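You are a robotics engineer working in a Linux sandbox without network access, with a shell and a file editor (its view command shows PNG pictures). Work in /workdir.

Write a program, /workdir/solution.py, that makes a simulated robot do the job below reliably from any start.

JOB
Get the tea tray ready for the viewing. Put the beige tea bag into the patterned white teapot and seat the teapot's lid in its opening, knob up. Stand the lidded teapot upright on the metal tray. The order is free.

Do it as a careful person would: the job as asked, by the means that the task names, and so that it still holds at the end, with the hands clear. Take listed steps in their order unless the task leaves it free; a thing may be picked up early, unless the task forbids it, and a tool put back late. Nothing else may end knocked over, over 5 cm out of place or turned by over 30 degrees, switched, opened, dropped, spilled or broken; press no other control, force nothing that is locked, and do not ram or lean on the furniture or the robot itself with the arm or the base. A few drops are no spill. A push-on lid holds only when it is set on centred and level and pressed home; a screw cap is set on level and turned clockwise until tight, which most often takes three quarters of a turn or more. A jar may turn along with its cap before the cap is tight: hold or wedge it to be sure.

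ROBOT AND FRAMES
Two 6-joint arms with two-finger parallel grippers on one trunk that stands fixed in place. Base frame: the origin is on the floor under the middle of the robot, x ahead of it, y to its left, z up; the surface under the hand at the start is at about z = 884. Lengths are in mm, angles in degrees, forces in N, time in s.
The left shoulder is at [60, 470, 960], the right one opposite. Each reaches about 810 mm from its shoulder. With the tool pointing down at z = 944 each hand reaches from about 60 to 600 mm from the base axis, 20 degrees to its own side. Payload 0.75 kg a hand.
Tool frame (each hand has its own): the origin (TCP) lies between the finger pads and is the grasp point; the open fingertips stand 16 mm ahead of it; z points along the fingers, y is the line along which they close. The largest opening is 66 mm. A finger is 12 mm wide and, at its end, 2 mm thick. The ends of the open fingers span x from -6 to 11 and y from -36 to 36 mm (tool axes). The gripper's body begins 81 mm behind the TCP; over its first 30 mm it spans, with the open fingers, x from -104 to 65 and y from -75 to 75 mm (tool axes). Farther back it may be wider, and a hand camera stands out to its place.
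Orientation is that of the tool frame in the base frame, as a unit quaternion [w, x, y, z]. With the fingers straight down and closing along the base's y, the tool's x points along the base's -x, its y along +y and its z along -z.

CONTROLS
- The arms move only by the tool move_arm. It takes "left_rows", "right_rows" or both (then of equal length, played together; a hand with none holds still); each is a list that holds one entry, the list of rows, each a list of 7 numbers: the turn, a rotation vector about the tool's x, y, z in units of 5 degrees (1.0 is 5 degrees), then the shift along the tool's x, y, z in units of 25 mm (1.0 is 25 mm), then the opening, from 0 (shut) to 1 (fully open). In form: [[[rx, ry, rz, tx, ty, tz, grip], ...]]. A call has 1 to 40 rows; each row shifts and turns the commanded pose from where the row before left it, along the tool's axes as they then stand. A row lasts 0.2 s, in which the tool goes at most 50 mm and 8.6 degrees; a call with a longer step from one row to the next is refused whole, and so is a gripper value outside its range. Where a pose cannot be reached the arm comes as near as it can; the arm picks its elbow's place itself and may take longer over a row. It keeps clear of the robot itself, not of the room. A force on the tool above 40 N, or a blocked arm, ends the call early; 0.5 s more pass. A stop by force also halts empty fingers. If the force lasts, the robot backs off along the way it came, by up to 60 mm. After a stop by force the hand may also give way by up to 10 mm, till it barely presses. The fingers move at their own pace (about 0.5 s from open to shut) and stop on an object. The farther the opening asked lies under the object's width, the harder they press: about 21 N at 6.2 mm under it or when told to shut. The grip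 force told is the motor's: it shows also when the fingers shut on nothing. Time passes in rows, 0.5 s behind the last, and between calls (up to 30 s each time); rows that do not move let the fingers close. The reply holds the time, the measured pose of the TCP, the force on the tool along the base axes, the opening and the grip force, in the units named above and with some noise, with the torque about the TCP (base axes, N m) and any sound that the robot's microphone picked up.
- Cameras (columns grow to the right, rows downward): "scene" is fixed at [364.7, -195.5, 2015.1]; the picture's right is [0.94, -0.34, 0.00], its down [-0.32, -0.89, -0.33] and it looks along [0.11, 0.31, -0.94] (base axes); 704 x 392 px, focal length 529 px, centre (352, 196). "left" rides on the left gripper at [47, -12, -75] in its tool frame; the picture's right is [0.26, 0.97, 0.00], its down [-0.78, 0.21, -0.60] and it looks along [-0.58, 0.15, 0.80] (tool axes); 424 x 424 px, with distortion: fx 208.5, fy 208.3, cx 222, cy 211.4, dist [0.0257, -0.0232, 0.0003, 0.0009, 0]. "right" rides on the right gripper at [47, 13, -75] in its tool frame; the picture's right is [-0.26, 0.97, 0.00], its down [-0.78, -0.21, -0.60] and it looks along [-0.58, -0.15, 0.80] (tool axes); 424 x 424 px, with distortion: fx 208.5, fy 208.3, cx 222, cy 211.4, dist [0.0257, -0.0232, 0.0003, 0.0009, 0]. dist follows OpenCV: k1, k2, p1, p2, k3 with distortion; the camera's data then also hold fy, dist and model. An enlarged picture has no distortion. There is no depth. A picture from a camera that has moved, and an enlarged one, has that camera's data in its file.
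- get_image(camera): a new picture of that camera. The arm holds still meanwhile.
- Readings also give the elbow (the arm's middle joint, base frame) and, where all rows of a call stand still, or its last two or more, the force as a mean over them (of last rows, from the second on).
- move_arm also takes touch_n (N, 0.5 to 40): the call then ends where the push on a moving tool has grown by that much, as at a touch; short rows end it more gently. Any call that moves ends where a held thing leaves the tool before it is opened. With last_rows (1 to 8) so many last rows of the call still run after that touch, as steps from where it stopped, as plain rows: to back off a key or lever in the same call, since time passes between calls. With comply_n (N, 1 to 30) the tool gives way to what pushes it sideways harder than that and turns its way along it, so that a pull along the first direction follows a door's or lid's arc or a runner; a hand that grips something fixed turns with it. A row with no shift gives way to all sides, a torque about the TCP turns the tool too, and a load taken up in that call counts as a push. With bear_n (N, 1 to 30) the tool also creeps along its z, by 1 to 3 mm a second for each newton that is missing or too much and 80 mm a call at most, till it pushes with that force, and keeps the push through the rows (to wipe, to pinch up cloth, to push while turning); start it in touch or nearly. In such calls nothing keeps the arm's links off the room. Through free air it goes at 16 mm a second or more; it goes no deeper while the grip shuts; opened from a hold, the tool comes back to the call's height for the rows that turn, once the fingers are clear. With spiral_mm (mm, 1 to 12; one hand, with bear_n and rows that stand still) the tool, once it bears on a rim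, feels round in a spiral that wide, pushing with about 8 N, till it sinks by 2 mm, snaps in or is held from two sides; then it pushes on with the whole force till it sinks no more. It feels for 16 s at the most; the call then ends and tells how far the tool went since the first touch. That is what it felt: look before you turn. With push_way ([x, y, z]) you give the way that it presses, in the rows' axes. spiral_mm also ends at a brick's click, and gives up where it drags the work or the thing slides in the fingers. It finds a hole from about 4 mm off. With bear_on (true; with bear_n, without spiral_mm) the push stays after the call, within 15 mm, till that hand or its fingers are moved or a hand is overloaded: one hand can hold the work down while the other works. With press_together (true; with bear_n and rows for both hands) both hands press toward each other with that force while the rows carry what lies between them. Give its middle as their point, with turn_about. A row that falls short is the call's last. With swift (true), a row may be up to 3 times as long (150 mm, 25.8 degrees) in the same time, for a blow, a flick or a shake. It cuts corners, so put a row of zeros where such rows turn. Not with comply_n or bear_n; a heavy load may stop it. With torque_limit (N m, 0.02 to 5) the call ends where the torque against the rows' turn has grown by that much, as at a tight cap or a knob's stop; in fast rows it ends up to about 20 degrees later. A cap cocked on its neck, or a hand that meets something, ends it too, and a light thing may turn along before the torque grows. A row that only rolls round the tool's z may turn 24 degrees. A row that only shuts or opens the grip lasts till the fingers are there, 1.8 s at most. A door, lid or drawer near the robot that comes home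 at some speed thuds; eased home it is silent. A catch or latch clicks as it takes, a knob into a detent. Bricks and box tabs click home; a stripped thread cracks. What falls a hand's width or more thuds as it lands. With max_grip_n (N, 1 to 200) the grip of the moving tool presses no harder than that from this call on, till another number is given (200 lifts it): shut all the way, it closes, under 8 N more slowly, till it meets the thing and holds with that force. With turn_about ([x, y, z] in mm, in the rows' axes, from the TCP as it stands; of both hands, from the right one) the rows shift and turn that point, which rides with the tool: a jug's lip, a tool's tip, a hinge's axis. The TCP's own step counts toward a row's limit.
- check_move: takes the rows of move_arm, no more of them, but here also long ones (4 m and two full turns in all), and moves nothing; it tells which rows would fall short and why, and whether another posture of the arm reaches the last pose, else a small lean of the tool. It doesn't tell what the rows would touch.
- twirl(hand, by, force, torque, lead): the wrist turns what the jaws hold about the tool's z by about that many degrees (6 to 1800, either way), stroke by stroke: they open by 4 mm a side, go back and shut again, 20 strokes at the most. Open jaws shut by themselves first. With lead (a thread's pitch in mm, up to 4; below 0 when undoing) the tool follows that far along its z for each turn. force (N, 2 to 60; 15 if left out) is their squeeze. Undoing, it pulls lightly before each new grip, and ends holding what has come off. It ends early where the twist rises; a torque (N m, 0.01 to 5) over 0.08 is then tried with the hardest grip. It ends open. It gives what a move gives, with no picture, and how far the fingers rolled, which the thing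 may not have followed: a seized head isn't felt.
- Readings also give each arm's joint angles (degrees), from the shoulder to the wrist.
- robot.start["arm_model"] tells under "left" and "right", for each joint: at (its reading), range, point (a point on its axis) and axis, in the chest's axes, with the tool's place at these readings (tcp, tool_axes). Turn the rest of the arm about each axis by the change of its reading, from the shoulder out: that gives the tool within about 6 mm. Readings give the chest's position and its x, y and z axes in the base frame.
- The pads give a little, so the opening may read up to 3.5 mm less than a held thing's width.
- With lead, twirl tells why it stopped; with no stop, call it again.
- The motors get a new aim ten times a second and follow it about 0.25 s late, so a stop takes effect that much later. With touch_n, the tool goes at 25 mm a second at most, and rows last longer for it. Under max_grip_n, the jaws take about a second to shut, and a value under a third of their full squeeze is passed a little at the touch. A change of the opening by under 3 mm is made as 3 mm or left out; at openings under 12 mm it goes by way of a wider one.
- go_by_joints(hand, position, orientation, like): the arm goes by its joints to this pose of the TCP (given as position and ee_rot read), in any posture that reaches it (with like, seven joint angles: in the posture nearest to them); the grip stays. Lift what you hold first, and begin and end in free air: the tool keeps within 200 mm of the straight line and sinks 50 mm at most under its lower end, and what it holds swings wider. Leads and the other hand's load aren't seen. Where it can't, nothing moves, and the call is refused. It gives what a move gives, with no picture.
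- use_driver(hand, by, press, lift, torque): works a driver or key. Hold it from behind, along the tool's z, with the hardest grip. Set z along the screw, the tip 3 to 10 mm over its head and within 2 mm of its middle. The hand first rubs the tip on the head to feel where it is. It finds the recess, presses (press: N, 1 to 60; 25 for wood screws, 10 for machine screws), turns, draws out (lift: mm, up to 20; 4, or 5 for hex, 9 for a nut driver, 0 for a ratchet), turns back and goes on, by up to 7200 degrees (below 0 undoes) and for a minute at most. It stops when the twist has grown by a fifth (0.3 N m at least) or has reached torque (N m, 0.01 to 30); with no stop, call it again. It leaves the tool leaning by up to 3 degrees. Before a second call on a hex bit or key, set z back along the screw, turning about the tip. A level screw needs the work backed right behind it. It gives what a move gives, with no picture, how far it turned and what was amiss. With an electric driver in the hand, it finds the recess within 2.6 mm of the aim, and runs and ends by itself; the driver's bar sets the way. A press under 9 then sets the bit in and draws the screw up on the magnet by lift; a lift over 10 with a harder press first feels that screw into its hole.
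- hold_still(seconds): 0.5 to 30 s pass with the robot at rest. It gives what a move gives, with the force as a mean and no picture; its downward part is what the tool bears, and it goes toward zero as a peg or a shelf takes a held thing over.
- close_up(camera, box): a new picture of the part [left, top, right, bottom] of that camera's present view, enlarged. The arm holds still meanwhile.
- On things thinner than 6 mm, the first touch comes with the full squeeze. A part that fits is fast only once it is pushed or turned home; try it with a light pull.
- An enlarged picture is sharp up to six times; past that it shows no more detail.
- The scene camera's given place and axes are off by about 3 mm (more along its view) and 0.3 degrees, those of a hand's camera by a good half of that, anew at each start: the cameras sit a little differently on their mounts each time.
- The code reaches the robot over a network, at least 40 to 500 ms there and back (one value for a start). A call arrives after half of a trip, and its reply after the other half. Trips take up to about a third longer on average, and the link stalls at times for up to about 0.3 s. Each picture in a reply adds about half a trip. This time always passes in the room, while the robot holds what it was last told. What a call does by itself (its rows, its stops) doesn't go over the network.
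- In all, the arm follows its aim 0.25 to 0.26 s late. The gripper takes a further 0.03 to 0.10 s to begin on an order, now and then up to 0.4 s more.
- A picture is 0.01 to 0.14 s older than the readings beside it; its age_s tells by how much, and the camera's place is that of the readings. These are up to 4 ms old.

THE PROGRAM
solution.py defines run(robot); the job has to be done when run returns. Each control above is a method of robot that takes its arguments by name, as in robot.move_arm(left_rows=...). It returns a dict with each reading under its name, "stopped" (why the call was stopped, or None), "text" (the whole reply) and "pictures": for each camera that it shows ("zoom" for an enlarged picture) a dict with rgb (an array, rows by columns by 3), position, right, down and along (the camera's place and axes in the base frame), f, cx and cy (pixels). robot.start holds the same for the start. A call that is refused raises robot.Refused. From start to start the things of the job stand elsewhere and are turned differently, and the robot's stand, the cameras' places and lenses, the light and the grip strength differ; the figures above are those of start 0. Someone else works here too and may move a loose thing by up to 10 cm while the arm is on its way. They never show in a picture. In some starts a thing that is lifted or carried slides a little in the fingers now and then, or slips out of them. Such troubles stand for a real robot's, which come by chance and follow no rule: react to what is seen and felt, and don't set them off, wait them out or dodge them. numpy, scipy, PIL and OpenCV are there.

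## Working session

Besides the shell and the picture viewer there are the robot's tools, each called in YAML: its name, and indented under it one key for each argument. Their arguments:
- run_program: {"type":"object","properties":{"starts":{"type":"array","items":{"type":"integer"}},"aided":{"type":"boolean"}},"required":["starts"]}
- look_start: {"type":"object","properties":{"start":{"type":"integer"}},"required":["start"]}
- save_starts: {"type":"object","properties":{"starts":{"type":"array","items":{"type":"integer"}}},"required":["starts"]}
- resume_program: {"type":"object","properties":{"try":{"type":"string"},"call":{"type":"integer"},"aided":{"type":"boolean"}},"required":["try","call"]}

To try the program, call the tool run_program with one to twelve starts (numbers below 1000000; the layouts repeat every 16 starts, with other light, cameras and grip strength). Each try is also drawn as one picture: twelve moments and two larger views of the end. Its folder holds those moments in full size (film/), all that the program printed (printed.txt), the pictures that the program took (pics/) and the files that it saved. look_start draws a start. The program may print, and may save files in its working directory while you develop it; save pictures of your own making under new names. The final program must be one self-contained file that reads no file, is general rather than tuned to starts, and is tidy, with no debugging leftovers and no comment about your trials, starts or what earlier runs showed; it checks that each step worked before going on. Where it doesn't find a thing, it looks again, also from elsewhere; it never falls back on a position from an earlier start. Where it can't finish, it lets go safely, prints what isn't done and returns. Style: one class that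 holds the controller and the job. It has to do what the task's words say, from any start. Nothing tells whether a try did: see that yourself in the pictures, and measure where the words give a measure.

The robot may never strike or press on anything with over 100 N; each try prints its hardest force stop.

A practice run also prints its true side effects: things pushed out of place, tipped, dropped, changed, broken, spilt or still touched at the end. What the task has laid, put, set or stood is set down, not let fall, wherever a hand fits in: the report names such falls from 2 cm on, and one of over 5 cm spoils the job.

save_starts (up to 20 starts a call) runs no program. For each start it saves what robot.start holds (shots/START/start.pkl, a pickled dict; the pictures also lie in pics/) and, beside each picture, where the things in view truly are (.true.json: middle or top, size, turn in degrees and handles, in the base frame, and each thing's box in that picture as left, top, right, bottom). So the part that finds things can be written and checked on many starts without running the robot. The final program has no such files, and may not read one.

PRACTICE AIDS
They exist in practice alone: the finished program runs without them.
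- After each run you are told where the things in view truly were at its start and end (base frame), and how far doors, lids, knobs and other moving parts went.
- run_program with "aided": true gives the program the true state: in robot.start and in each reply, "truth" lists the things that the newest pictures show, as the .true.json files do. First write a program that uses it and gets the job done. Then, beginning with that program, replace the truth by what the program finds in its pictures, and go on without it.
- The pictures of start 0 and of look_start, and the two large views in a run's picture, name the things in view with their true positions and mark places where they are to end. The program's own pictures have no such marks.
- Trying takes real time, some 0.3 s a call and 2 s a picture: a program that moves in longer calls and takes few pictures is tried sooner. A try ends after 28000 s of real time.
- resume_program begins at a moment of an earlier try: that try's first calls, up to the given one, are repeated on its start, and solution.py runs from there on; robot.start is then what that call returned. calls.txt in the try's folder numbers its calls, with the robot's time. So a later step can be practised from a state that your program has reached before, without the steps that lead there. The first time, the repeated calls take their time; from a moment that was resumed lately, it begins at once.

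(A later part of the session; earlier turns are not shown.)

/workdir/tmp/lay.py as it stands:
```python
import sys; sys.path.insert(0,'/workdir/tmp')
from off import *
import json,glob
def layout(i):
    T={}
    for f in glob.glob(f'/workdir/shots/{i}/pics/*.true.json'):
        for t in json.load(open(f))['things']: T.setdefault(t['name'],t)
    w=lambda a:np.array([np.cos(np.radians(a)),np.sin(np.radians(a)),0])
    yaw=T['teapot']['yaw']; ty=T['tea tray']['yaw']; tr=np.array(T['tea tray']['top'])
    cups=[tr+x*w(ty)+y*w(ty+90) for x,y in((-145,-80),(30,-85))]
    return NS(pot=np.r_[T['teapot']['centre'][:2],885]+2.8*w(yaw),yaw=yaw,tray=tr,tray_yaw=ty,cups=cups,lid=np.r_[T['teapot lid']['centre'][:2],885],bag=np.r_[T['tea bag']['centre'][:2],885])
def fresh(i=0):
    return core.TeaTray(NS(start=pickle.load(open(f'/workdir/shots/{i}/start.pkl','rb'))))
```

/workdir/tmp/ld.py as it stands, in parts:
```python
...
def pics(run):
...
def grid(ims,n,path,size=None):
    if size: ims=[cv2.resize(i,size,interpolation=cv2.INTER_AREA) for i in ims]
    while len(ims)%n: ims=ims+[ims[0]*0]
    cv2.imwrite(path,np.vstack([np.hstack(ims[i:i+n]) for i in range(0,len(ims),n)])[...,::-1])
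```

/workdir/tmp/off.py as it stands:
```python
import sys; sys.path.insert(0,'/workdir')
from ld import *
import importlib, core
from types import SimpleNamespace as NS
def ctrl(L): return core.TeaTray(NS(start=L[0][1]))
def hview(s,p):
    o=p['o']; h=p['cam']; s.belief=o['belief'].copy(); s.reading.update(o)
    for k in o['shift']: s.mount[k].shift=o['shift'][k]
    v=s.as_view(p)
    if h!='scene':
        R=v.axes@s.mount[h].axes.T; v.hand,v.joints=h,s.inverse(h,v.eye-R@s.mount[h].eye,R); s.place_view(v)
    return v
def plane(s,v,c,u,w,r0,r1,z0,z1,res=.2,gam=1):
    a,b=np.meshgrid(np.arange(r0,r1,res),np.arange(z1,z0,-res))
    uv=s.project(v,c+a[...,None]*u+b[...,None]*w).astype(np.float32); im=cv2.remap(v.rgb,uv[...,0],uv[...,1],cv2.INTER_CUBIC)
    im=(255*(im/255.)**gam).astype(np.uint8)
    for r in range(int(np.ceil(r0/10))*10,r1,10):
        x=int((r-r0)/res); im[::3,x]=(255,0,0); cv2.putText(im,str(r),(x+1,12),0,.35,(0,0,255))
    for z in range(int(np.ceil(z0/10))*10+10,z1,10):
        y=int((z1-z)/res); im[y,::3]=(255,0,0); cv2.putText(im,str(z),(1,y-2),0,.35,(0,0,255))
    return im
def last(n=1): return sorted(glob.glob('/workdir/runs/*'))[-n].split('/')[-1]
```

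run_program:
  starts: [2,7,13,11,19,25]
  aided: true

```text
start 2: the program crashed; ended at 24 s after 17 calls; force stops 0; side effects: none; picture: runs/011_start2/film.png
truly, at the start (base frame, mm): tea bag middle [450.0, -170.0, 890.0]; teapot middle [434.0, 64.0, 932.0], turned 72.0 degrees; teapot lid middle [419.0, 431.0, 901.0], turned -39.0 degrees; tea tray top [689.0, 216.0, 889.0], turned -92.0 degrees; teacup middle [603.0, 177.0, 920.0], turned -92.0 degrees; teacup middle [613.0, 352.0, 920.0], turned -92.0 degrees
truly, at the end (base frame, mm): tea bag middle [450.0, -170.0, 890.0]; teapot middle [448.0, 137.0, 932.0], turned 71.0 degrees; teapot lid middle [419.0, 431.0, 901.0], turned -39.0 degrees; tea tray top [689.0, 216.0, 889.0], turned -92.0 degrees; teacup middle [603.0, 177.0, 920.0], turned -92.0 degrees; tea tray middle [689.0, 216.0, 893.0], turned -92.0 degrees; teacup middle [613.0, 352.0, 920.0], turned -92.0 degrees; top island drawer middle [536.0, 300.0, 743.0], slid to 0.0 (shut 0.0, open 424.0)
truly, parts that move: top island drawer slides from 0 (shut) to 424 (open) mm: 0 at the start, 0 to 0 on the way, 0 at the end
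Traceback (most recent call last):
  File "solution.py", line 819, in run
    s.survey(); s.put_bag_in(); s.put_lid_on()
                ~~~~~~~~~~~~^^
  File "solution.py", line 466, in put_bag_in
    hand, R = self.hand_for_bag([hand])
              ~~~~~~~~~~~~~~~~~^^^^^^^^
  File "solution.py", line 507, in hand_for_bag
    return best[1:]
           ~~~~^^^^
TypeError: 'NoneType' object is not subscriptable

start 7: the program crashed; ended at 220 s after 158 calls; force stops 0; side effects: none; picture: runs/011_start7/film.png
truly, at the start (base frame, mm): tea bag middle [400.0, -220.0, 890.0]; teapot middle [318.0, -43.0, 932.0], turned 77.0 degrees; teapot lid middle [356.0, 352.0, 901.0], turned -24.0 degrees; tea tray top [664.0, -76.0, 889.0], turned -71.0 degrees; teacup middle [544.0, 23.0, 920.0], turned -71.0 degrees; teacup middle [598.0, -144.0, 920.0], turned -72.0 degrees
truly, at the end (base frame, mm): tea bag middle [666.0, 32.0, 903.0]; teapot middle [670.0, 29.0, 936.0], turned 127.0 degrees; teapot lid middle [669.0, 29.0, 992.0], turned -27.0 degrees; tea tray top [664.0, -76.0, 889.0], turned -71.0 degrees; teacup middle [544.0, 23.0, 920.0], turned -71.0 degrees; tea tray middle [664.0, -76.0, 893.0], turned -71.0 degrees; teacup middle [598.0, -144.0, 920.0], turned -72.0 degrees; top island drawer middle [486.0, 250.0, 743.0], slid to 0.0 (shut 0.0, open 424.0)
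truly, parts that move: top island drawer slides from 0 (shut) to 424 (open) mm: 0 at the start, 0 to 0 on the way, 0 at the end; dishwasher door turns from 0 (shut) to 88 (open) degrees: -0 at the start, -0 to -0 on the way, -0 at the end
Traceback (most recent call last):
  File "solution.py", line 821, in run
    if s.put_pot_on_tray(): break
       ~~~~~~~~~~~~~~~~~^^
  File "solution.py", line 728, in put_pot_on_tray
    self.look_at_pot(hand, 70)
    ~~~~~~~~~~~~~~~~^^^^^^^^^^
  File "solution.py", line 528, in look_at_pot
    self.line(hand, top - back * R[:, 2], R)
                                 ~^^^^^^
TypeError: 'NoneType' object is not subscriptable

start 13: the program ran to its end; ended at 255 s after 170 calls; force stops 0; side effects: none; picture: runs/011_start13/film.png
truly, at the start (base frame, mm): tea bag middle [400.0, -20.0, 890.0]; teapot middle [430.0, 121.0, 932.0], turned 6.0 degrees; teapot lid middle [421.0, 416.0, 901.0], turned -78.0 degrees; tea tray top [713.0, 108.0, 889.0], turned 97.0 degrees
truly, at the end (base frame, mm): tea bag middle [696.0, 191.0, 903.0]; teapot middle [676.0, 190.0, 936.0], turned 115.0 degrees; teapot lid middle [674.0, 191.0, 992.0], turned 1.0 degrees; tea tray top [713.0, 108.0, 889.0], turned 97.0 degrees
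truly, parts that move: top island drawer slides from 0 (shut) to 424 (open) mm: 0 at the start, 0 to 0 on the way, 0 at the end; dishwasher door turns from 0 (shut) to 88 (open) degrees: -0 at the start, -0 to -0 on the way, -0 at the end; middle island drawer slides from 0 (shut) to 424 (open) mm: 0 at the start, 0 to 0 on the way, 0 at the end

start 11: the program ran to its end; ended at 218 s after 168 calls; force stops 0; side effects: none; picture: runs/011_start11/film.png
truly, at the start (base frame, mm): tea bag middle [350.0, -20.0, 890.0]; teapot middle [335.0, 306.0, 932.0], turned -73.0 degrees; teapot lid middle [311.0, 542.0, 901.0], turned -29.0 degrees; tea tray top [627.0, 267.0, 889.0], turned -75.0 degrees; teacup middle [516.0, 376.0, 920.0], turned -75.0 degrees; teacup middle [556.0, 205.0, 920.0], turned -75.0 degrees; tea tray middle [627.0, 267.0, 893.0], turned -75.0 degrees
truly, at the end (base frame, mm): tea bag middle [639.0, 336.0, 903.0]; teapot middle [648.0, 345.0, 936.0], turned 119.0 degrees; teapot lid middle [647.0, 347.0, 992.0], turned 121.0 degrees; tea tray top [627.0, 267.0, 889.0], turned -75.0 degrees

start 19: the program crashed; ended at 188 s after 146 calls; force stops 0; side effects: none; picture: runs/011_start19/film.png
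truly, at the start (base frame, mm): tea bag middle [400.0, -120.0, 890.0]; teapot middle [397.0, 12.0, 932.0], turned -175.0 degrees; teapot lid middle [311.0, 235.0, 901.0], turned 136.0 degrees; tea tray top [666.0, 75.0, 889.0], turned -94.0 degrees; teacup middle [596.0, 214.0, 920.0], turned -94.0 degrees; teacup middle [578.0, 40.0, 920.0], turned -94.0 degrees
truly, at the end (base frame, mm): tea bag middle [674.0, -18.0, 906.0]; teapot middle [668.0, -25.0, 936.0], turned -145.0 degrees; teapot lid middle [666.0, -25.0, 992.0], turned 149.0 degrees; tea tray top [666.0, 75.0, 889.0], turned -94.0 degrees; teacup middle [578.0, 40.0, 920.0], turned -94.0 degrees; tea tray middle [666.0, 75.0, 893.0], turned -94.0 degrees; teacup middle [596.0, 214.0, 920.0], turned -94.0 degrees; tap lever middle [760.0, -444.0, 966.0], turned to 0.0 degrees (shut 0.0, open 50.0)
truly, parts that move: dishwasher door turns from 0 (shut) to 88 (open) degrees: -0 at the start, -0 to -0 on the way, -0 at the end; top island drawer slides from 0 (shut) to 424 (open) mm: 0 at the start, 0 to 0 on the way, 0 at the end; tap lever turns from 0 (shut) to 50 (open) degrees: 0 at the start, 0 to 0 on the way, 0 at the end
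Traceback (most recent call last):
  File "solution.py", line 821, in run
    if s.put_pot_on_tray(): break
       ~~~~~~~~~~~~~~~~~^^
  File "solution.py", line 728, in put_pot_on_tray
    self.look_at_pot(hand, 70)
    ~~~~~~~~~~~~~~~~^^^^^^^^^^
  File "solution.py", line 528, in look_at_pot
    self.line(hand, top - back * R[:, 2], R)
                                 ~^^^^^^
TypeError: 'NoneType' object is not subscriptable

start 25: the program ran to its end; ended at 178 s after 158 calls; force stops 1, the hardest at 40 N; side effects: none; picture: runs/011_start25/film.png
truly, at the start (base frame, mm): tea bag middle [400.0, -70.0, 890.0]; teapot middle [328.0, 227.0, 932.0], turned -178.0 degrees; teapot lid middle [311.0, 465.0, 901.0], turned -163.0 degrees; tea tray top [626.0, 199.0, 889.0], turned -96.0 degrees; teacup middle [561.0, 340.0, 920.0], turned -96.0 degrees; teacup middle [537.0, 167.0, 920.0], turned -97.0 degrees
truly, at the end (base frame, mm): teapot middle [693.0, 309.0, 936.0], turned 114.0 degrees; teapot lid middle [694.0, 311.0, 992.0], turned 91.0 degrees; tea tray top [626.0, 199.0, 889.0], turned -96.0 degrees
truly, parts that move: top island drawer slides from 0 (shut) to 424 (open) mm: 0 at the start, 0 to 0 on the way, 0 at the end; dishwasher door turns from 0 (shut) to 88 (open) degrees: -0 at the start, -0 to -0 on the way, -0 at the end
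```

```bash
cd /workdir; for r in 13 25 7; do echo "== $r"; cat runs/011_start$r/notes.txt | sed -e 's/\.0,/,/g' -e 's/\.0\]/]/g' | cut -c1-190 | grep -v "mount\|bag over\|lid held\|handle far"; done
```

```text
== 13
#9 see pot [ 6.2  3.  -2.3] [-2.2 -1.4] 1.0 -> [-0.1  0.   0.2]
#11 see pot [ 0.9 -1.5  0.1] [-0.9 -1.2] 1.0 -> [ 0.2 -0.4 -0. ]
#13 see pot [-1.3  0.5  0.5] [1.  0.5] 1.0 -> [-0.6  0.3  0.4]
#18 see bag [1.  2.5 0. ] [37. 44.] 90
#20 see bag [0.5 2.5 0. ] [37. 43.] 90
#25 touch 903.6 3.18 [14.6, -19.7, 3.6] 4.0
#26 touch 902.6 1.0 [15.5, -21.1, 4.1] 3.6
#27 touch 902.7 -0.08 [9.2, -12.8, 2.2] 4.1
#28 touch 902.6 0.1 [14, -17.6, 5.1] 4.1
#29 touch 902.5 0.11 [16.8, -21.9, 8] 4.1
#30 touch 902.5 -0.0 [14.9, -21.2, 9] 4.1
#31 touch 902.4 0.11 [13.9, -18.8, 10.2] 4.1
#32 touch 902.4 -0.01 [13.9, -18.7, 11.2] 4.1
#33 bag grip 0.7 27.9
#35 bag held [401.5 -10.4 922.5] w 0.5 bag [403, -13, 923] pot [430, 121, 932] 6.0 tilt 0 lid [421, 416, 901] tilt 0
#39 see pot [ 0.  -0.2  0.8] [0.7 2.2] 1.0 -> [-0.1  0.   0.3]
#55 bag in [ 433.8  122.3 1030.4] w 65.5 bag [425, 102, 899] pot [430, 121, 932] 6.0 tilt 0 lid [421, 416, 901] tilt 0
#60 see lid [-1.6  0.5  0.3] [-1.2 -0.7] 0.88 -> [-1.7  0.4  0.1]
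#62 LID MOVED [419.3 416.4 885. ] [488. 394. 885.]
#69 lid grip 14.4 33.1
#75 see pot [-0.7  0.3 -1.5] [-1.1 -2. ] 0.76 -> [-0.1 -0.2 -0.7]
#77 see pot [ 0.1 -0.1 -1. ] [-0.7 -1.2] 0.65 -> [ 0.1 -0.1 -0.7]
#84 lid over [ 435.7  118.9 1022.5] w 14.4 bag [425, 102, 899] pot [430, 121, 932] 6.0 tilt 0 lid [433, 123, 1001] tilt 0
#85 lid step [0.7 0.6 7.6] [5.5, -3.3, 7.1]
#86 lid step [-0.1 -1.   4.6] [9.8, -8.9, 6]
#87 lid step [ 0.5 -0.4 -1.1] [15.3, -17.1, 10.8]
#89 lid down [ 436.1  118.5 1009.3] w 14.4 bag [425, 102, 899] pot [431, 121, 932] 6.0 tilt 0 lid [433, 122, 988] tilt 0
#93 see pot [ 0.6  0.9 -0.6] [-3.2  2. ] 0.67 -> [ 0.6  0.8 -0.5]
#95 see pot [ 0.5  0.9 -0.9] [-0.3 -0.6] 0.72 -> [ 0.4  0.7 -0.8]
#95 plan left {'side': 180, 'out': 81, 'up': 60, 'lean': 35, 'roll': 0} 2199 [[433, 122, 885, 6], [448, 197, 885, 56]]
#102 handle near [ 320.7  109.9 1000.8] w 66.0 bag [425, 102, 899] pot [430, 121, 932] 6.0 tilt 0 lid [433, 122, 988] tilt 0
#106 pot grip 19.2 32.8
#107 pot shut [348.2 112.1 960.3] w 19.2 bag [425, 102, 899] pot [431, 121, 932] 6.0 tilt 0 lid [433, 122, 988] tilt 0
#109 pot up [346.8 112.  959.2] w 19.2 bag [424, 102, 900] pot [429, 120, 934] 5.0 tilt 2 lid [429, 122, 989] tilt 2
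#111 pot carried [395.6 122.4 961.5] w 19.2 bag [454, 175, 899] pot [443, 191, 932] 55.0 tilt 0 lid [444, 194, 988] tilt 0
#111   F [-13.4, 17.9, 0.1] [ 59.1  35.3  63.3 -33.5  95.5 115.1]
#113 pot down [395.6 122.4 961.5] w 19.2 bag [454, 175, 899] pot [443, 191, 932] 55.0 tilt 0 lid [444, 194, 988] tilt 0
#119 see pot [-1.1 -0.2 -0.4] [-1.3 -1.2] 0.79 -> [-1.1 -0.2 -0.3]
#121 see pot [-1.1  0.2 -0.2] [-1.3 -0.8] 0.88 -> [-1.1  0.2 -0.2]
#121 plan left {'side': 0, 'out': 59, 'up': 39, 'lean': 40, 'roll': 0.0} 272 [[443, 194, 923, 55], [668, 194, 923, 115]]
#128 handle near [497.3 271.7 972.5] w 66.0 bag [454, 175, 899] pot [443, 191, 932] 55.0 tilt 0 lid [444, 194, 988] tilt 0
#132 pot grip 6.2 33.2
#133 pot shut [481.8 248.  936.8] w 6.2 bag [454, 175, 900] pot [443, 191, 933] 55.0 tilt 0 lid [443, 194, 988] tilt 0
#136 pot up [481.8 248.4 975.7] w 6.2 bag [455, 177, 935] pot [443, 192, 968] 55.0 tilt 2 lid [442, 193, 1024] tilt 2
#138 pot carried [530.2 259.4 975.7] w 6.2 bag [533, 183, 935] pot [517, 193, 969] 77.0 tilt 2 lid [516, 194, 1024] tilt 2
#138   F [24.7, -5.3, -2] [ 10.7  32.4  68.1  37.2  83.5 -99. ]
#140 pot carried [593.8 256.8 979. ] w 6.2 bag [631, 189, 938] pot [612, 191, 972] 103.0 tilt 2 lid [611, 191, 1027] tilt 2
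#140   F [20.2, -2.6, -2.4] [ 11.1  33.3  65.7  35.8  67.4 -76.6]
#142 pot carried [641.2 254.1 985.8] w 6.2 bag [693, 195, 946] pot [673, 193, 979] 115.0 tilt 2 lid [672, 193, 1035] tilt 2
#142   F [-28.1, 5.1, -7.7] [ 11.7  38.6  55.6  32.2  63.  -63.1]
#144 touch 950.7 3.3 [-2.6, 1.3, 1.4] 3.5
#145 touch 950.5 0.21 [4.1, 0.5, 2.9] 2.5
#146 touch 947.9 2.6 [5.9, 0, 3.6] 2.5
#147 touch 946.3 1.58 [1.2, 0.1, 3.8] 3.5
#148 touch 946.0 0.29 [5.6, -0.5, 4.3] 3.8
#149 touch 945.1 0.96 [10.2, -1, 6.1] 3.8
#150 touch 944.6 0.49 [9, -0.7, 6.7] 3.8
#151 touch 944.3 0.3 [8.5, -1.9, 6.8] 3.8
#152 touch 944.0 0.29 [5.6, 0.1, 7.6] 3.8
#153 touch 942.3 1.69 [9.5, 0.4, 8.4] 3.8
#154 touch 941.1 1.2 [8, 0.6, 8.2] 4.8
#155 touch 940.6 0.52 [7.1, 0.5, 9.4] 4.8
#156 touch 940.5 0.08 [7.1, 1.1, 11.5] 4.8
#157 touch 940.3 0.2 [8, 0.1, 11.4] 4.8
#158 touch 939.9 0.39 [6.2, 0.4, 12.4] 4.8
#160 pot down [644.  251.5 939.9] w 6.2 bag [695, 191, 904] pot [676, 190, 937] 115.0 tilt 0 lid [674, 192, 992] tilt 0
#166 see pot [ 0.6 -4.5 -0.2] [ 0.3 -0.9] 0.76 -> [ 0.6 -4.4 -0.1]
#170 end bag [696, 191, 903] pot [676, 190, 936] 115.0 tilt 0 lid [674, 191, 992] tilt 0
== 25
#9 see pot [-13.   -6.7   1.8] [5.  5.2] 1.0 -> [ 0.8 -0.6  2.1]
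#11 see pot [-0.7 -0.9  0.6] [-1.8 -0.6] 1.0 -> [-0.2 -0.   0.2]
#13 see pot [1.1 0.3 1.1] [2.  0.3] 1.0 -> [0.7 0.2 0.8]
#18 see bag [-5.  1.  0.] [38.  43.8] 87
#20 see bag [-6.4  1.   0. ] [37.8 43.2] 87
#23    STOP stopped in row 4 (left hand): the force on the tool passed its limit at 40 N (the readings are from after the stop); the commanded pose is now the measured one
#25 touch 902.0 0.14 [22.2, -31.6, 5.8] 4.3
#26 touch 902.2 -0.1 [8.7, -12.3, 0.3] 4.3
#27 touch 902.0 0.1 [20.6, -28.3, 6.7] 4.3
#28 touch 902.0 0.08 [19.6, -26.9, 8.1] 4.3
#29 touch 902.1 -0.11 [13.9, -18.1, 6.1] 4.3
#30 touch 902.0 0.11 [11.6, -16.3, 4.9] 4.3
#31 touch 902.7 -0.77 [-7.1, 10.9, -2.3] 4.3
#32 touch 902.8 -0.1 [4.5, -4.9, 3.6] 4.3
#33 touch 902.2 0.65 [10.7, -13.2, 6.6] 4.3
#34 touch 902.1 0.1 [2.8, -2.5, 5.6] 4.3
#35 touch 902.0 0.07 [16.8, -23.1, 13] 4.3
#36 bag grip 0.8 23.9
#38 bag held [388.4 -57.  915.6] w 0.8 bag [394, -61, 916] pot [328, 227, 932] -178.0 tilt 0 lid [311, 465, 901] tilt 0
#42 see pot [1.5 1.1 0.6] [2.3 2.8] 1.0 -> [0.5 0.2 0.4]
#53 bag in [ 324.4  227.4 1027.5] w 65.8 bag [307, 220, 899] pot [328, 227, 932] -178.0 tilt 0 lid [311, 465, 901] tilt 0
#58 see lid [ 0.7  5.4 -0.7] [-0.8 -0.8] 1.0 -> [ 0.9  5.8 -0.3]
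#60 see lid [0.9 3.3 0. ] [ 0.1 -1.3] 0.89 -> [1.3 3.4 0.1]
#66 lid grip 14.3 33.0
#72 see pot [ 0.1  0.8 -2. ] [-2.1 -1.5] 0.72 -> [ 0.1  0.3 -1.2]
#74 see pot [ 0.3 -0.1 -1.1] [-1.1 -1.5] 0.65 -> [ 0.3 -0.  -0.8]
#82 lid over [ 328.9  222.8 1021.3] w 14.3 bag [307, 220, 899] pot [328, 227, 932] -178.0 tilt 0 lid [325, 227, 1000] tilt 0
#83 lid step [0.8 0.2 8.6] [7, -5.7, 7]
#84 lid step [ 0.2 -1.4  1.9] [1.5, -2, 7.6]
#85 lid step [-0.1 -0.3 -0.4] [12.9, -12.8, 7.1]
#87 lid down [ 328.9  223.1 1009.1] w 14.3 bag [307, 220, 899] pot [328, 227, 932] -178.0 tilt 0 lid [325, 227, 988] tilt 0
#91 see pot [-0.2  2.3  1.7] [-2.9  9. ] 0.69 -> [-0.1  1.8  1.6]
#95 see cup [ 0.5 -1.1  3.1] [ 3.  -0.2] 0.68
#99 see pot [ 0.1  1.6 -0.9] [-1.8  3.9] 0.71 -> [ 0.1  1.3 -0.8]
#99 plan left {'side': 0, 'out': 59, 'up': 39, 'lean': 40, 'roll': 0.0} 1071 [[325, 228, 923, -178], [685, 303, 923, -248]]
#106 handle near [232.  224.8 972.5] w 66.1 bag [307, 220, 899] pot [328, 227, 932] -178.0 tilt 0 lid [324, 229, 988] tilt 0
#111 pot grip 5.9 33.1
#112 pot shut [260.  226.4 938.2] w 5.9 bag [312, 223, 900] pot [330, 233, 933] -178.0 tilt 2 lid [327, 237, 989] tilt 2
#115 pot up [259.6 227.4 975.9] w 5.9 bag [312, 224, 938] pot [329, 234, 971] -178.0 tilt 2 lid [327, 239, 1027] tilt 2
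#117 pot carried [279.2 321.3 977.4] w 5.9 bag [329, 316, 938] pot [347, 326, 971] -178.0 tilt 3 lid [345, 332, 1027] tilt 3
#117   F [9.1, -12.6, -0.2] [ 55.4 -31.1 144.2 -37.   53.   80. ]
#119 pot carried [397.2 442.9 973.4] w 5.9 bag [446, 432, 941] pot [465, 441, 974] 177.0 tilt 3 lid [461, 447, 1029] tilt 3
#119   F [-14.3, -0.2, -4.7] [  1.7 -22.8 138.9   6.   24.4  -1.4]
#121 pot carried [521.3 504.  974.9] w 6.2 bag [565, 485, 942] pot [586, 488, 975] 163.0 tilt 2 lid [586, 492, 1031] tilt 2
#121   F [-16.1, -4.6, -6.3] [-15.3   2.6 112.5  42.2  34.6 -57.9]
#123 pot carried [647.1 442.9 976.4] w 6.4 bag [674, 409, 940] pot [695, 398, 971] 134.0 tilt 6 lid [700, 396, 1027] tilt 6
#123   F [-25.7, -4.7, -7.8] [-10.2  31.4  68.   42.4  60.7 -70.7]
#125 pot carried [661.4 364.8 975.3] w 6.4 bag [674, 323, 940] pot [690, 306, 971] 113.0 tilt 6 lid [694, 303, 1027] tilt 6
#125   F [-35.6, -3.3, -10.5] [ -4.1  44.3  45.4  43.9  77.1 -76.7]
#127 touch 952.4 2.84 [17.5, 2.2, 1.5] 1.7
#128 touch 951.4 1.01 [17.4, 1.9, 2.6] 1.5
#129 touch 950.1 1.33 [16.6, 2.3, 1.6] 1.5
#130 touch 949.6 0.43 [14.9, 2.2, 2.5] 1.6
#131 touch 948.7 0.9 [14.4, 1.9, 2.1] 1.6
#132 touch 948.5 0.29 [6.4, 0.4, 2] 1.6
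#133 touch 945.9 2.51 [12.6, 1.3, 2.7] 1.6
#134 touch 943.8 2.18 [5.7, 1.3, 1.7] 2.6
#135 touch 943.2 0.56 [16.6, 2, 4.1] 1.7
#136 touch 943.1 0.13 [-1.3, 0.9, 2] 1.7
#137 touch 942.5 0.54 [15.1, 3.2, 5.9] 1.7
#138 touch 942.4 0.1 [4.8, 2.1, 4.5] 1.7
#139 touch 942.3 0.11 [10.7, 2.4, 6.5] 1.7
#140 touch 940.6 1.7 [16.5, 3.1, 6] 1.7
#141 touch 937.7 2.97 [17.6, 3.9, 6.5] 2.7
#142 touch 937.5 0.1 [6.8, 1.7, 5.8] 3.7
#143 touch 937.4 0.2 [9, 2.9, 5.9] 3.7
#144 touch 937.2 0.2 [10.8, 3.1, 7] 3.7
#145 touch 936.9 0.27 [5.1, 3.2, 6.9] 3.7
#146 touch 934.7 2.18 [10.4, 2.9, 7.3] 3.7
#148 pot down [663.4 365.4 934.7] w 6.2 bag [678, 321, 904] pot [693, 307, 937] 113.0 tilt 2 lid [694, 307, 993] tilt 2
#154 see pot [ 4.7 -5.  -5.9] [-1.3 -1.4] 0.56 -> [ 4.8 -5.6 -1.4]
#158 end bag [678, 322, 903] pot [693, 309, 936] 114.0 tilt 0 lid [694, 311, 992] tilt 0
== 7
#10 see pot [1.8 7.3 0.9] [-2.3 -0.9] 1.0 -> [-0.2  0.   0.2]
#12 see pot [-1.6  0.1 -0. ] [ 0.8 -1.2] 1.0 -> [-0.6  0.   0. ]
#14 see pot [0.6 0.5 0.5] [-0.3  0.7] 0.98 -> [0.2 0.3 0.3]
#19 see bag [-3.1  0.5  0. ] [39.2 44.6] 87
#21 see bag [-3.6  0.   0. ] [38.3 43.5] 87
#25 touch 909.3 1.4 [1.9, 1, 5.9] 6.5
#26 touch 907.5 1.8 [1.9, 0.9, 5.8] 5.9
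#27 touch 906.1 1.4 [4, 2.1, 6.8] 5.8
#28 touch 904.9 1.2 [3.4, 1.5, 7.9] 6.8
#29 touch 903.4 1.5 [2.7, 2.4, 6.4] 7.8
#30 touch 901.6 1.8 [0.3, 0.4, 6.7] 6.8
#31 touch 901.5 0.1 [-0.2, 0.2, 11.1] 6.7
#32 touch 901.5 0.0 [0.2, 0.3, 12.8] 6.7
#33 touch 901.4 0.11 [0.6, 0, 14.6] 6.7
#34 bag grip 4.5 7.9
#36 bag held [ 400.4 -220.3  931.1] w 3.4 bag [400, -220, 929] pot [318, -43, 932] 77.0 tilt 0 lid [356, 352, 901] tilt 0
#40 see pot [-2.8 -1.7 -9.3] [-1.5  0.8] 1.0 -> [-0.3 -0.1 -3. ]
#56 bag in [ 316.9  -39.7 1023.3] w 65.9 bag [317, -38, 899] pot [318, -43, 932] 78.0 tilt 0 lid [356, 352, 901] tilt 0
#60 see pot [-1.   6.2  0.6] [ 2.6 -0.9] 0.98 -> [-0.3 -0.7  0.3]
#62 see pot [ 0.7  0.4 -0.4] [ 0.7 -0.7] 0.99 -> [ 0.  -0.4 -0.1]
#64 see pot [-1.6 -0.6 -0. ] [ 0.3 -1. ] 0.91 -> [-0.9 -0.6  0.1]
#69 see lid [ 7.6 -0.1  0.5] [-1.7 -0. ] 0.89 -> [ 7.3 -0.2  0. ]
#71 see lid [ 6.3 -0.2 -0.1] [-1.9  0.4] 0.69 -> [ 6.8 -0.5 -0.1]
#79 lid grip 14.6 33.1
#85 see pot [ 0.4 -0.8 -1.3] [-0.2 -0.3] 0.78 -> [ 0.2 -0.7 -0.8]
#87 see pot [-0.2 -0.3 -0.7] [-0.1 -0.5] 0.72 -> [-0.2 -0.4 -0.5]
#90 lid over [ 317.9  -41.7 1022. ] w 14.3 bag [317, -38, 899] pot [318, -43, 932] 78.0 tilt 0 lid [319, -39, 1000] tilt 1
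#91 lid step [0.3 0.3 7.9] [0.5, -2.2, -5.9]
#92 lid step [-0.9 -0.6  5.1] [15.2, -27.7, 7.1]
#93 lid step [0.3 0.4 0.7] [12.7, -23.1, 5.8]
#95 lid down [ 318.8  -41.1 1010.9] w 14.3 bag [317, -38, 899] pot [318, -43, 932] 78.0 tilt 0 lid [320, -38, 989] tilt 1
#99 see pot [0.7 0.1 2.4] [-4.   0.8] 0.45 -> [0.7 0.1 2.4]
#103 see cup [-3.3 -0.9  5.6] [-1.2  1.5] 0.89
#107 see pot [ 2.5 -1.   0.3] [1.6 2.3] 0.66 -> [ 2.  -0.9  0.3]
#107 plan left {'side': 0, 'out': 59, 'up': 39, 'lean': 40, 'roll': 0.0} 1147 [[321, -41, 923, 78], [666, 34, 923, 128]]
#114 handle near [340.2  50.8 973. ] w 65.9 bag [317, -38, 899] pot [318, -43, 932] 78.0 tilt 0 lid [321, -38, 988] tilt 0
#119 pot grip 6.3 32.8
#120 pot shut [334.2  23.  937.5] w 6.3 bag [318, -38, 899] pot [319, -44, 933] 77.0 tilt 0 lid [322, -40, 988] tilt 0
#123 pot up [334.3  24.1 975.6] w 6.2 bag [319, -36, 935] pot [319, -43, 968] 78.0 tilt 2 lid [321, -41, 1024] tilt 2
#125 pot carried [343.  133.2 978.7] w 6.4 bag [357, 73, 934] pot [361, 67, 967] 106.0 tilt 4 lid [362, 68, 1023] tilt 4
#125   F [14.6, -11.4, -3.9] [ 39.8  -1.  116.5  39.7  36.5 -57.8]
#127 pot carried [438.1 212.9 982.1] w 6.6 bag [481, 171, 936] pot [487, 168, 969] 138.0 tilt 5 lid [489, 169, 1025] tilt 5
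#127   F [-13.8, 6.3, -6.7] [ 30.2  -0.5 114.9  17.6  28.6 -21.7]
#129 pot carried [573.1 181.9 973.9] w 6.6 bag [616, 141, 928] pot [623, 138, 961] 138.0 tilt 5 lid [624, 138, 1017] tilt 5
#129   F [-19.4, 10.1, -6.8] [ 24.9  24.   81.4  18.6  39.2 -25.3]
#131 pot carried [627.6  86.3 976.3] w 6.6 bag [664, 40, 930] pot [671, 35, 963] 128.0 tilt 6 lid [672, 35, 1019] tilt 6
#131   F [-19.1, 10, -5] [ 29.2  50.7  33.6  17.1  61.2 -24.5]
#133 touch 951.2 0.3 [31.7, -17.2, 5.2] 4.1
#134 touch 951.3 -0.11 [16.1, -8.6, 1.2] 4.1
#135 touch 950.8 0.59 [26.1, -13.5, 4] 4.1
#136 touch 949.6 1.19 [28.7, -14.8, 5.9] 4.1
#137 touch 948.7 0.9 [28.6, -14.9, 5.8] 4.1
#138 touch 947.7 1.02 [28.1, -14.4, 7.2] 4.1
#139 touch 946.6 1.07 [27.3, -13.9, 5.4] 4.1
#140 touch 945.9 0.69 [25.4, -13.5, 5.6] 4.1
#141 touch 942.5 3.42 [27.3, -14.6, 5.8] 4.1
#142 touch 942.1 0.4 [27.4, -14.9, 6.1] 5.1
#143 touch 942.1 -0.02 [26.9, -13.6, 7.6] 5.1
#144 touch 942.1 0.02 [13.2, -5.5, 4.9] 5.1
#145 touch 941.7 0.38 [24.7, -11.3, 9] 5.1
#146 touch 941.6 0.07 [24.5, -12.1, 9.5] 5.1
#147 touch 941.6 0.0 [16.1, -7, 8.3] 5.1
#148 touch 941.5 0.1 [19.3, -9.3, 8.7] 5.1
#149 touch 941.4 0.17 [22.2, -10.3, 11.3] 5.1
#150 touch 941.4 -0.0 [17.6, -8.1, 10.7] 5.1
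#151 touch 941.0 0.4 [21.1, -8.3, 11.6] 5.1
#152 touch 940.9 0.09 [19.8, -7.6, 13] 5.1
#154 pot down [626.4  84.2 940.9] w 6.4 bag [666, 32, 904] pot [669, 30, 937] 127.0 tilt 2 lid [667, 35, 993] tilt 2
```

```bash
cd /workdir && for r in 11 19; do echo "== $r"; cat runs/011_start$r/notes.txt | sed -e 's/\.0,/,/g' -e 's/\.0\]/]/g' | cut -c1-170 | grep -v "mount\|bag over\|lid held\|handle \|touch\|lid step\|lid over\|  F "; done; cat > tmp/n11.py <<'EOF'
from lay import *
L,P=pics('011_start7'); s=ctrl(L)
ims=[]
for i in (10,12,14,40,99,107):
    o=L[i][1]; p=list(o['pictures'].values())[0]; ims.append(p['rgb']); print(i,p.get('age_s'),L[i-1][1][o['cam']+'_joint angles'],o['belief'][12:24])
grid(ims,3,'/workdir/tmp/a.png')
EOF
cd tmp; python n11.py
```

```text
== 11
#9 see pot [-3.6 -1.6  2.3] [ 1.5 -0.8] 1.0 -> [ 0.2 -0.1  0.2]
#11 see pot [-0.4  0.7 -0.2] [1.3 0.9] 1.0 -> [ 0.1  0.1 -0. ]
#13 see pot [ 0.8 -0.1 -0.6] [-0.7  0.2] 1.0 -> [ 0.5 -0.1 -0.4]
#18 see bag [-0.  -0.8  0. ] [39.3 45.2] 85
#20 see bag [-0.1 -0.2  0. ] [39.6 45.2] 86
#29 bag grip 1.1 20.9
#31 bag held [351.8 -16.  930.7] w 0.9 bag [351, -17, 929] pot [335, 306, 932] -73.0 tilt 0 lid [311, 542, 901] tilt 0
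#35 see pot [ 2.2  1.4 -0.9] [-0.7 -4.7] 0.88 -> [ 0.9 -0.3 -0.4]
#47 bag in [ 337.9  306.  1028.2] w 65.8 bag [345, 310, 900] pot [335, 304, 932] -74.0 tilt 0 lid [311, 542, 901] tilt 0
#52 see lid [ 4.4  1.8 -3.3] [-1.7  1.8] 0.91 -> [ 5.   4.5 -1.9]
#54 see lid [ 3.8  5.7 -1.6] [-2.1  0.1] 0.87 -> [ 4.1  6.2 -1.3]
#60 lid grip 14.5 21.5
#66 see pot [0.5 1.4 0.5] [-0.2  1.3] 0.68 -> [0.4 1.6 0.2]
#68 see pot [-0.1  1.4 -1.7] [0.6 3. ] 0.53 -> [ 0.   1.4 -1.6]
#77 lid down [ 340.   301.5 1011.1] w 14.5 bag [345, 310, 900] pot [335, 304, 932] -74.0 tilt 0 lid [335, 303, 989] tilt 1
#81 see pot [ 0.4  1.8 -1.1] [0.3 0.9] 0.74 -> [ 0.4  1.8 -1. ]
#83 see pot [0.5 1.8 1. ] [0.8 4.2] 0.65 -> [0.5 1.8 0.9]
#83 plan left {'side': 0, 'out': 88, 'up': 52, 'lean': 0, 'roll': 0} 1957 [[336, 303, 885, -74], [336, 348, 885, -104]]
#94 pot grip 13.4 20.9
#95 pot shut [360.6 222.1 946.3] w 13.4 bag [345, 310, 900] pot [335, 304, 932] -73.0 tilt 0 lid [335, 302, 988] tilt 0
#98 pot up [359.2 223.2 953.1] w 13.4 bag [345, 309, 901] pot [334, 305, 934] -73.0 tilt 3 lid [333, 306, 990] tilt 3
#100 pot carried [316.2 264.  954.6] w 13.4 bag [346, 346, 901] pot [335, 347, 934] -103.0 tilt 4 lid [334, 349, 990] tilt 4
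#102 pot down [316.2 264.  954.6] w 13.4 bag [346, 346, 901] pot [335, 348, 934] -103.0 tilt 4 lid [334, 350, 990] tilt 4
#108 see pot [ 0.3  1.5 -1.2] [-4.3  1.8] 0.79 -> [ 0.3  1.5 -1.1]
#112 see cup [3.9 4.6 5. ] [ 4.1 -0.4] 0.63
#114 see pot [ 0.2  1.  -0.7] [-3.2  2.6] 0.74 -> [ 0.2  1.  -0.7]
#114 plan left {'side': 0, 'out': 59, 'up': 39, 'lean': 40, 'roll': 0.0} 620 [[334, 343, 923, -103], [649, 358, 923, -243]]
#126 pot grip 6.8 21.0
#127 pot shut [318.4 279.2 935. ] w 6.8 bag [347, 347, 899] pot [336, 347, 932] -102.0 tilt 0 lid [334, 345, 988] tilt 0
#130 pot up [319.1 278.8 976.1] w 6.6 bag [348, 344, 937] pot [337, 346, 970] -103.0 tilt 5 lid [335, 350, 1025] tilt 5
#132 pot carried [348.1 396.7 978.8] w 6.6 bag [404, 441, 935] pot [396, 449, 968] -131.0 tilt 5 lid [396, 453, 1024] tilt 5
#134 pot carried [449.2 526.3 975.6] w 6.6 bag [515, 499, 924] pot [518, 511, 956] 176.0 tilt 8 lid [524, 514, 1012] tilt 8
#136 pot carried [589.8 499.8 977.5] w 6.6 bag [622, 429, 928] pot [633, 436, 961] 129.0 tilt 8 lid [639, 433, 1016] tilt 8
#138 pot carried [619.9 417.9 963.2] w 6.6 bag [636, 342, 914] pot [648, 346, 947] 116.0 tilt 9 lid [655, 342, 1002] tilt 8
#158 pot down [621.4 417.5 948.1] w 6.6 bag [641, 338, 905] pot [650, 344, 938] 116.0 tilt 3 lid [653, 343, 994] tilt 3
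#164 see pot [ 2.7  4.3 -0.4] [-0.4 -0.4] 0.78 -> [ 2.7  4.3 -0.1]
#168 end bag [639, 336, 903] pot [648, 345, 936] 119.0 tilt 0 lid [647, 347, 992] tilt 0
== 19
#11 see pot [-0.4  2.1 -1.4] [ 0.3 -1.6] 0.9 -> [-0.1 -0.2  0. ]
#13 see pot [-0.6  0.5  1.6] [1.2 1.3] 0.82 -> [-0.1  0.1  0.8]
#15 see pot [-1.2 -0.6 -0.2] [0.7 1.3] 0.82 -> [-0.5 -0.2  0. ]
#20 see bag [ 1. -2.  0.] [44. 38.] 0
#22 see bag [-0.5 -2.5  0. ] [43. 37.] 0
#33 bag grip 1.0 21.8
#35 bag held [ 400.1 -120.8  927.5] w 0.8 bag [400, -120, 929] pot [397, 12, 932] -175.0 tilt 0 lid [311, 235, 901] tilt 0
#39 see pot [-0.3  0.9  0.7] [1.3 0.6] 0.9 -> [0.1 0.3 0.2]
#50 bag in [ 393.6   10.8 1029.5] w 65.7 bag [405, 15, 902] pot [397, 12, 932] -175.0 tilt 0 lid [311, 235, 901] tilt 0
#54 see pot [-1.8  2.2  0.5] [2.1 1.7] 1.0 -> [0.1 0.3 0.2]
#56 see pot [-0.7 -0.1  0.6] [ 0.2 -0.6] 0.89 -> [-0.1  0.2  0.3]
#58 see pot [0.8 1.5 0.1] [ 1.3 -0.1] 0.93 -> [0.5 0.8 0.2]
#63 see lid [ 2.3 -0.2 -0.4] [-0.3  0.8] 0.85 -> [ 2.4 -0.3 -0.1]
#65 see lid [ 2.  -0.4 -0.8] [-0.2 -1.6] 0.88 -> [ 2.1 -0.6 -0.5]
#73 lid grip 14.7 22.0
#79 see pot [ 0.2  1.  -0.1] [-1.1 -1. ] 0.75 -> [0.3 0.3 0.2]
#81 see pot [ 0.1  0.2 -0.5] [-0.6 -0.9] 0.7 -> [ 0.2  0.2 -0.3]
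#91 lid down [ 395.9   11.3 1011.4] w 14.6 bag [405, 15, 902] pot [397, 12, 932] -175.0 tilt 0 lid [394, 12, 988] tilt 0
#95 see pot [2.  0.8 0.7] [-1.2  3.9] 0.65 -> [1.6 0.7 0.6]
#100 see pot [ 0.  -1.2 -5.8] [2.2 8.2] 0.5 -> [ 0.  -1.2 -5.8]
#100 plan right {'side': 0, 'out': 59, 'up': 39, 'lean': 40, 'roll': 0.0} 780 [[396, 12, 923, -175], [666, -33, 923, -145]]
#113 pot grip 6.4 22.0
#114 pot shut [328.8   7.4 938.7] w 6.4 bag [409, 15, 902] pot [401, 12, 933] -175.0 tilt 0 lid [398, 13, 988] tilt 0
#120 pot up [330.3   6.1 977.3] w 6.4 bag [410, 13, 940] pot [402, 10, 970] -175.0 tilt 0 lid [400, 11, 1026] tilt 0
#122 pot carried [426.  -88.8 972.1] w 6.4 bag [504, -82, 933] pot [497, -85, 964] -176.0 tilt 1 lid [496, -84, 1019] tilt 1
#124 pot carried [ 533.1 -112.   989.6] w 6.4 bag [611, -101, 952] pot [603, -105, 982] -174.0 tilt 2 lid [601, -105, 1038] tilt 2
#126 pot carried [614.1 -69.1 973.7] w 6.4 bag [676, -20, 935] pot [671, -27, 965] -144.0 tilt 1 lid [670, -27, 1021] tilt 1
#142 pot down [609.8 -66.2 942.8] w 6.5 bag [674, -18, 907] pot [668, -26, 937] -145.0 tilt 1 lid [664, -27, 993] tilt 1
10 0.096 [59.5, 30.3, 0.0, 41.6, -1.2, 105.6, 0.1] [0. 0. 0. 0. 0. 0. 0. 0. 0. 0. 0. 0.]
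12 0.075 [59.9, 28.6, 0.0, 52.7, -1.4, 95.3, 44.5] [-0.98 -0.02  0.22  1.45  1.35  0.14 -0.05  0.11  1.29  0.27  0.51 -0.  ]
14 0.102 [60.1, 29.6, 0.0, 49.8, -1.2, 97.9, -27.5] [-0.72  0.15 -0.09  0.91  2.01 -1.99 -0.2  -0.22  2.67  1.68  0.68  0.02]
40 0.094 [60.2, 50.4, 0.0, 12.3, -1.3, 116.0, 0.9] [-0.81  0.16 -0.07  1.04  1.95 -1.   -0.27 -0.38  2.12  1.18  0.72  0.02]
99 0.1 [62.0, 31.0, 0.0, 46.6, 1.5, 86.0, 0.4] [-1.03  0.03  2.29  1.33  1.66 -2.54 -0.41 -0.3   5.79  7.44 -1.04 -1.51]
107 0.087 [62.0, 28.5, 0.0, 53.5, 2.0, 82.4, 0.3] [-1.03  0.03  2.29  1.33  1.66 -2.54 -0.41 -0.3   5.79  7.44 -1.04 -1.51]
```

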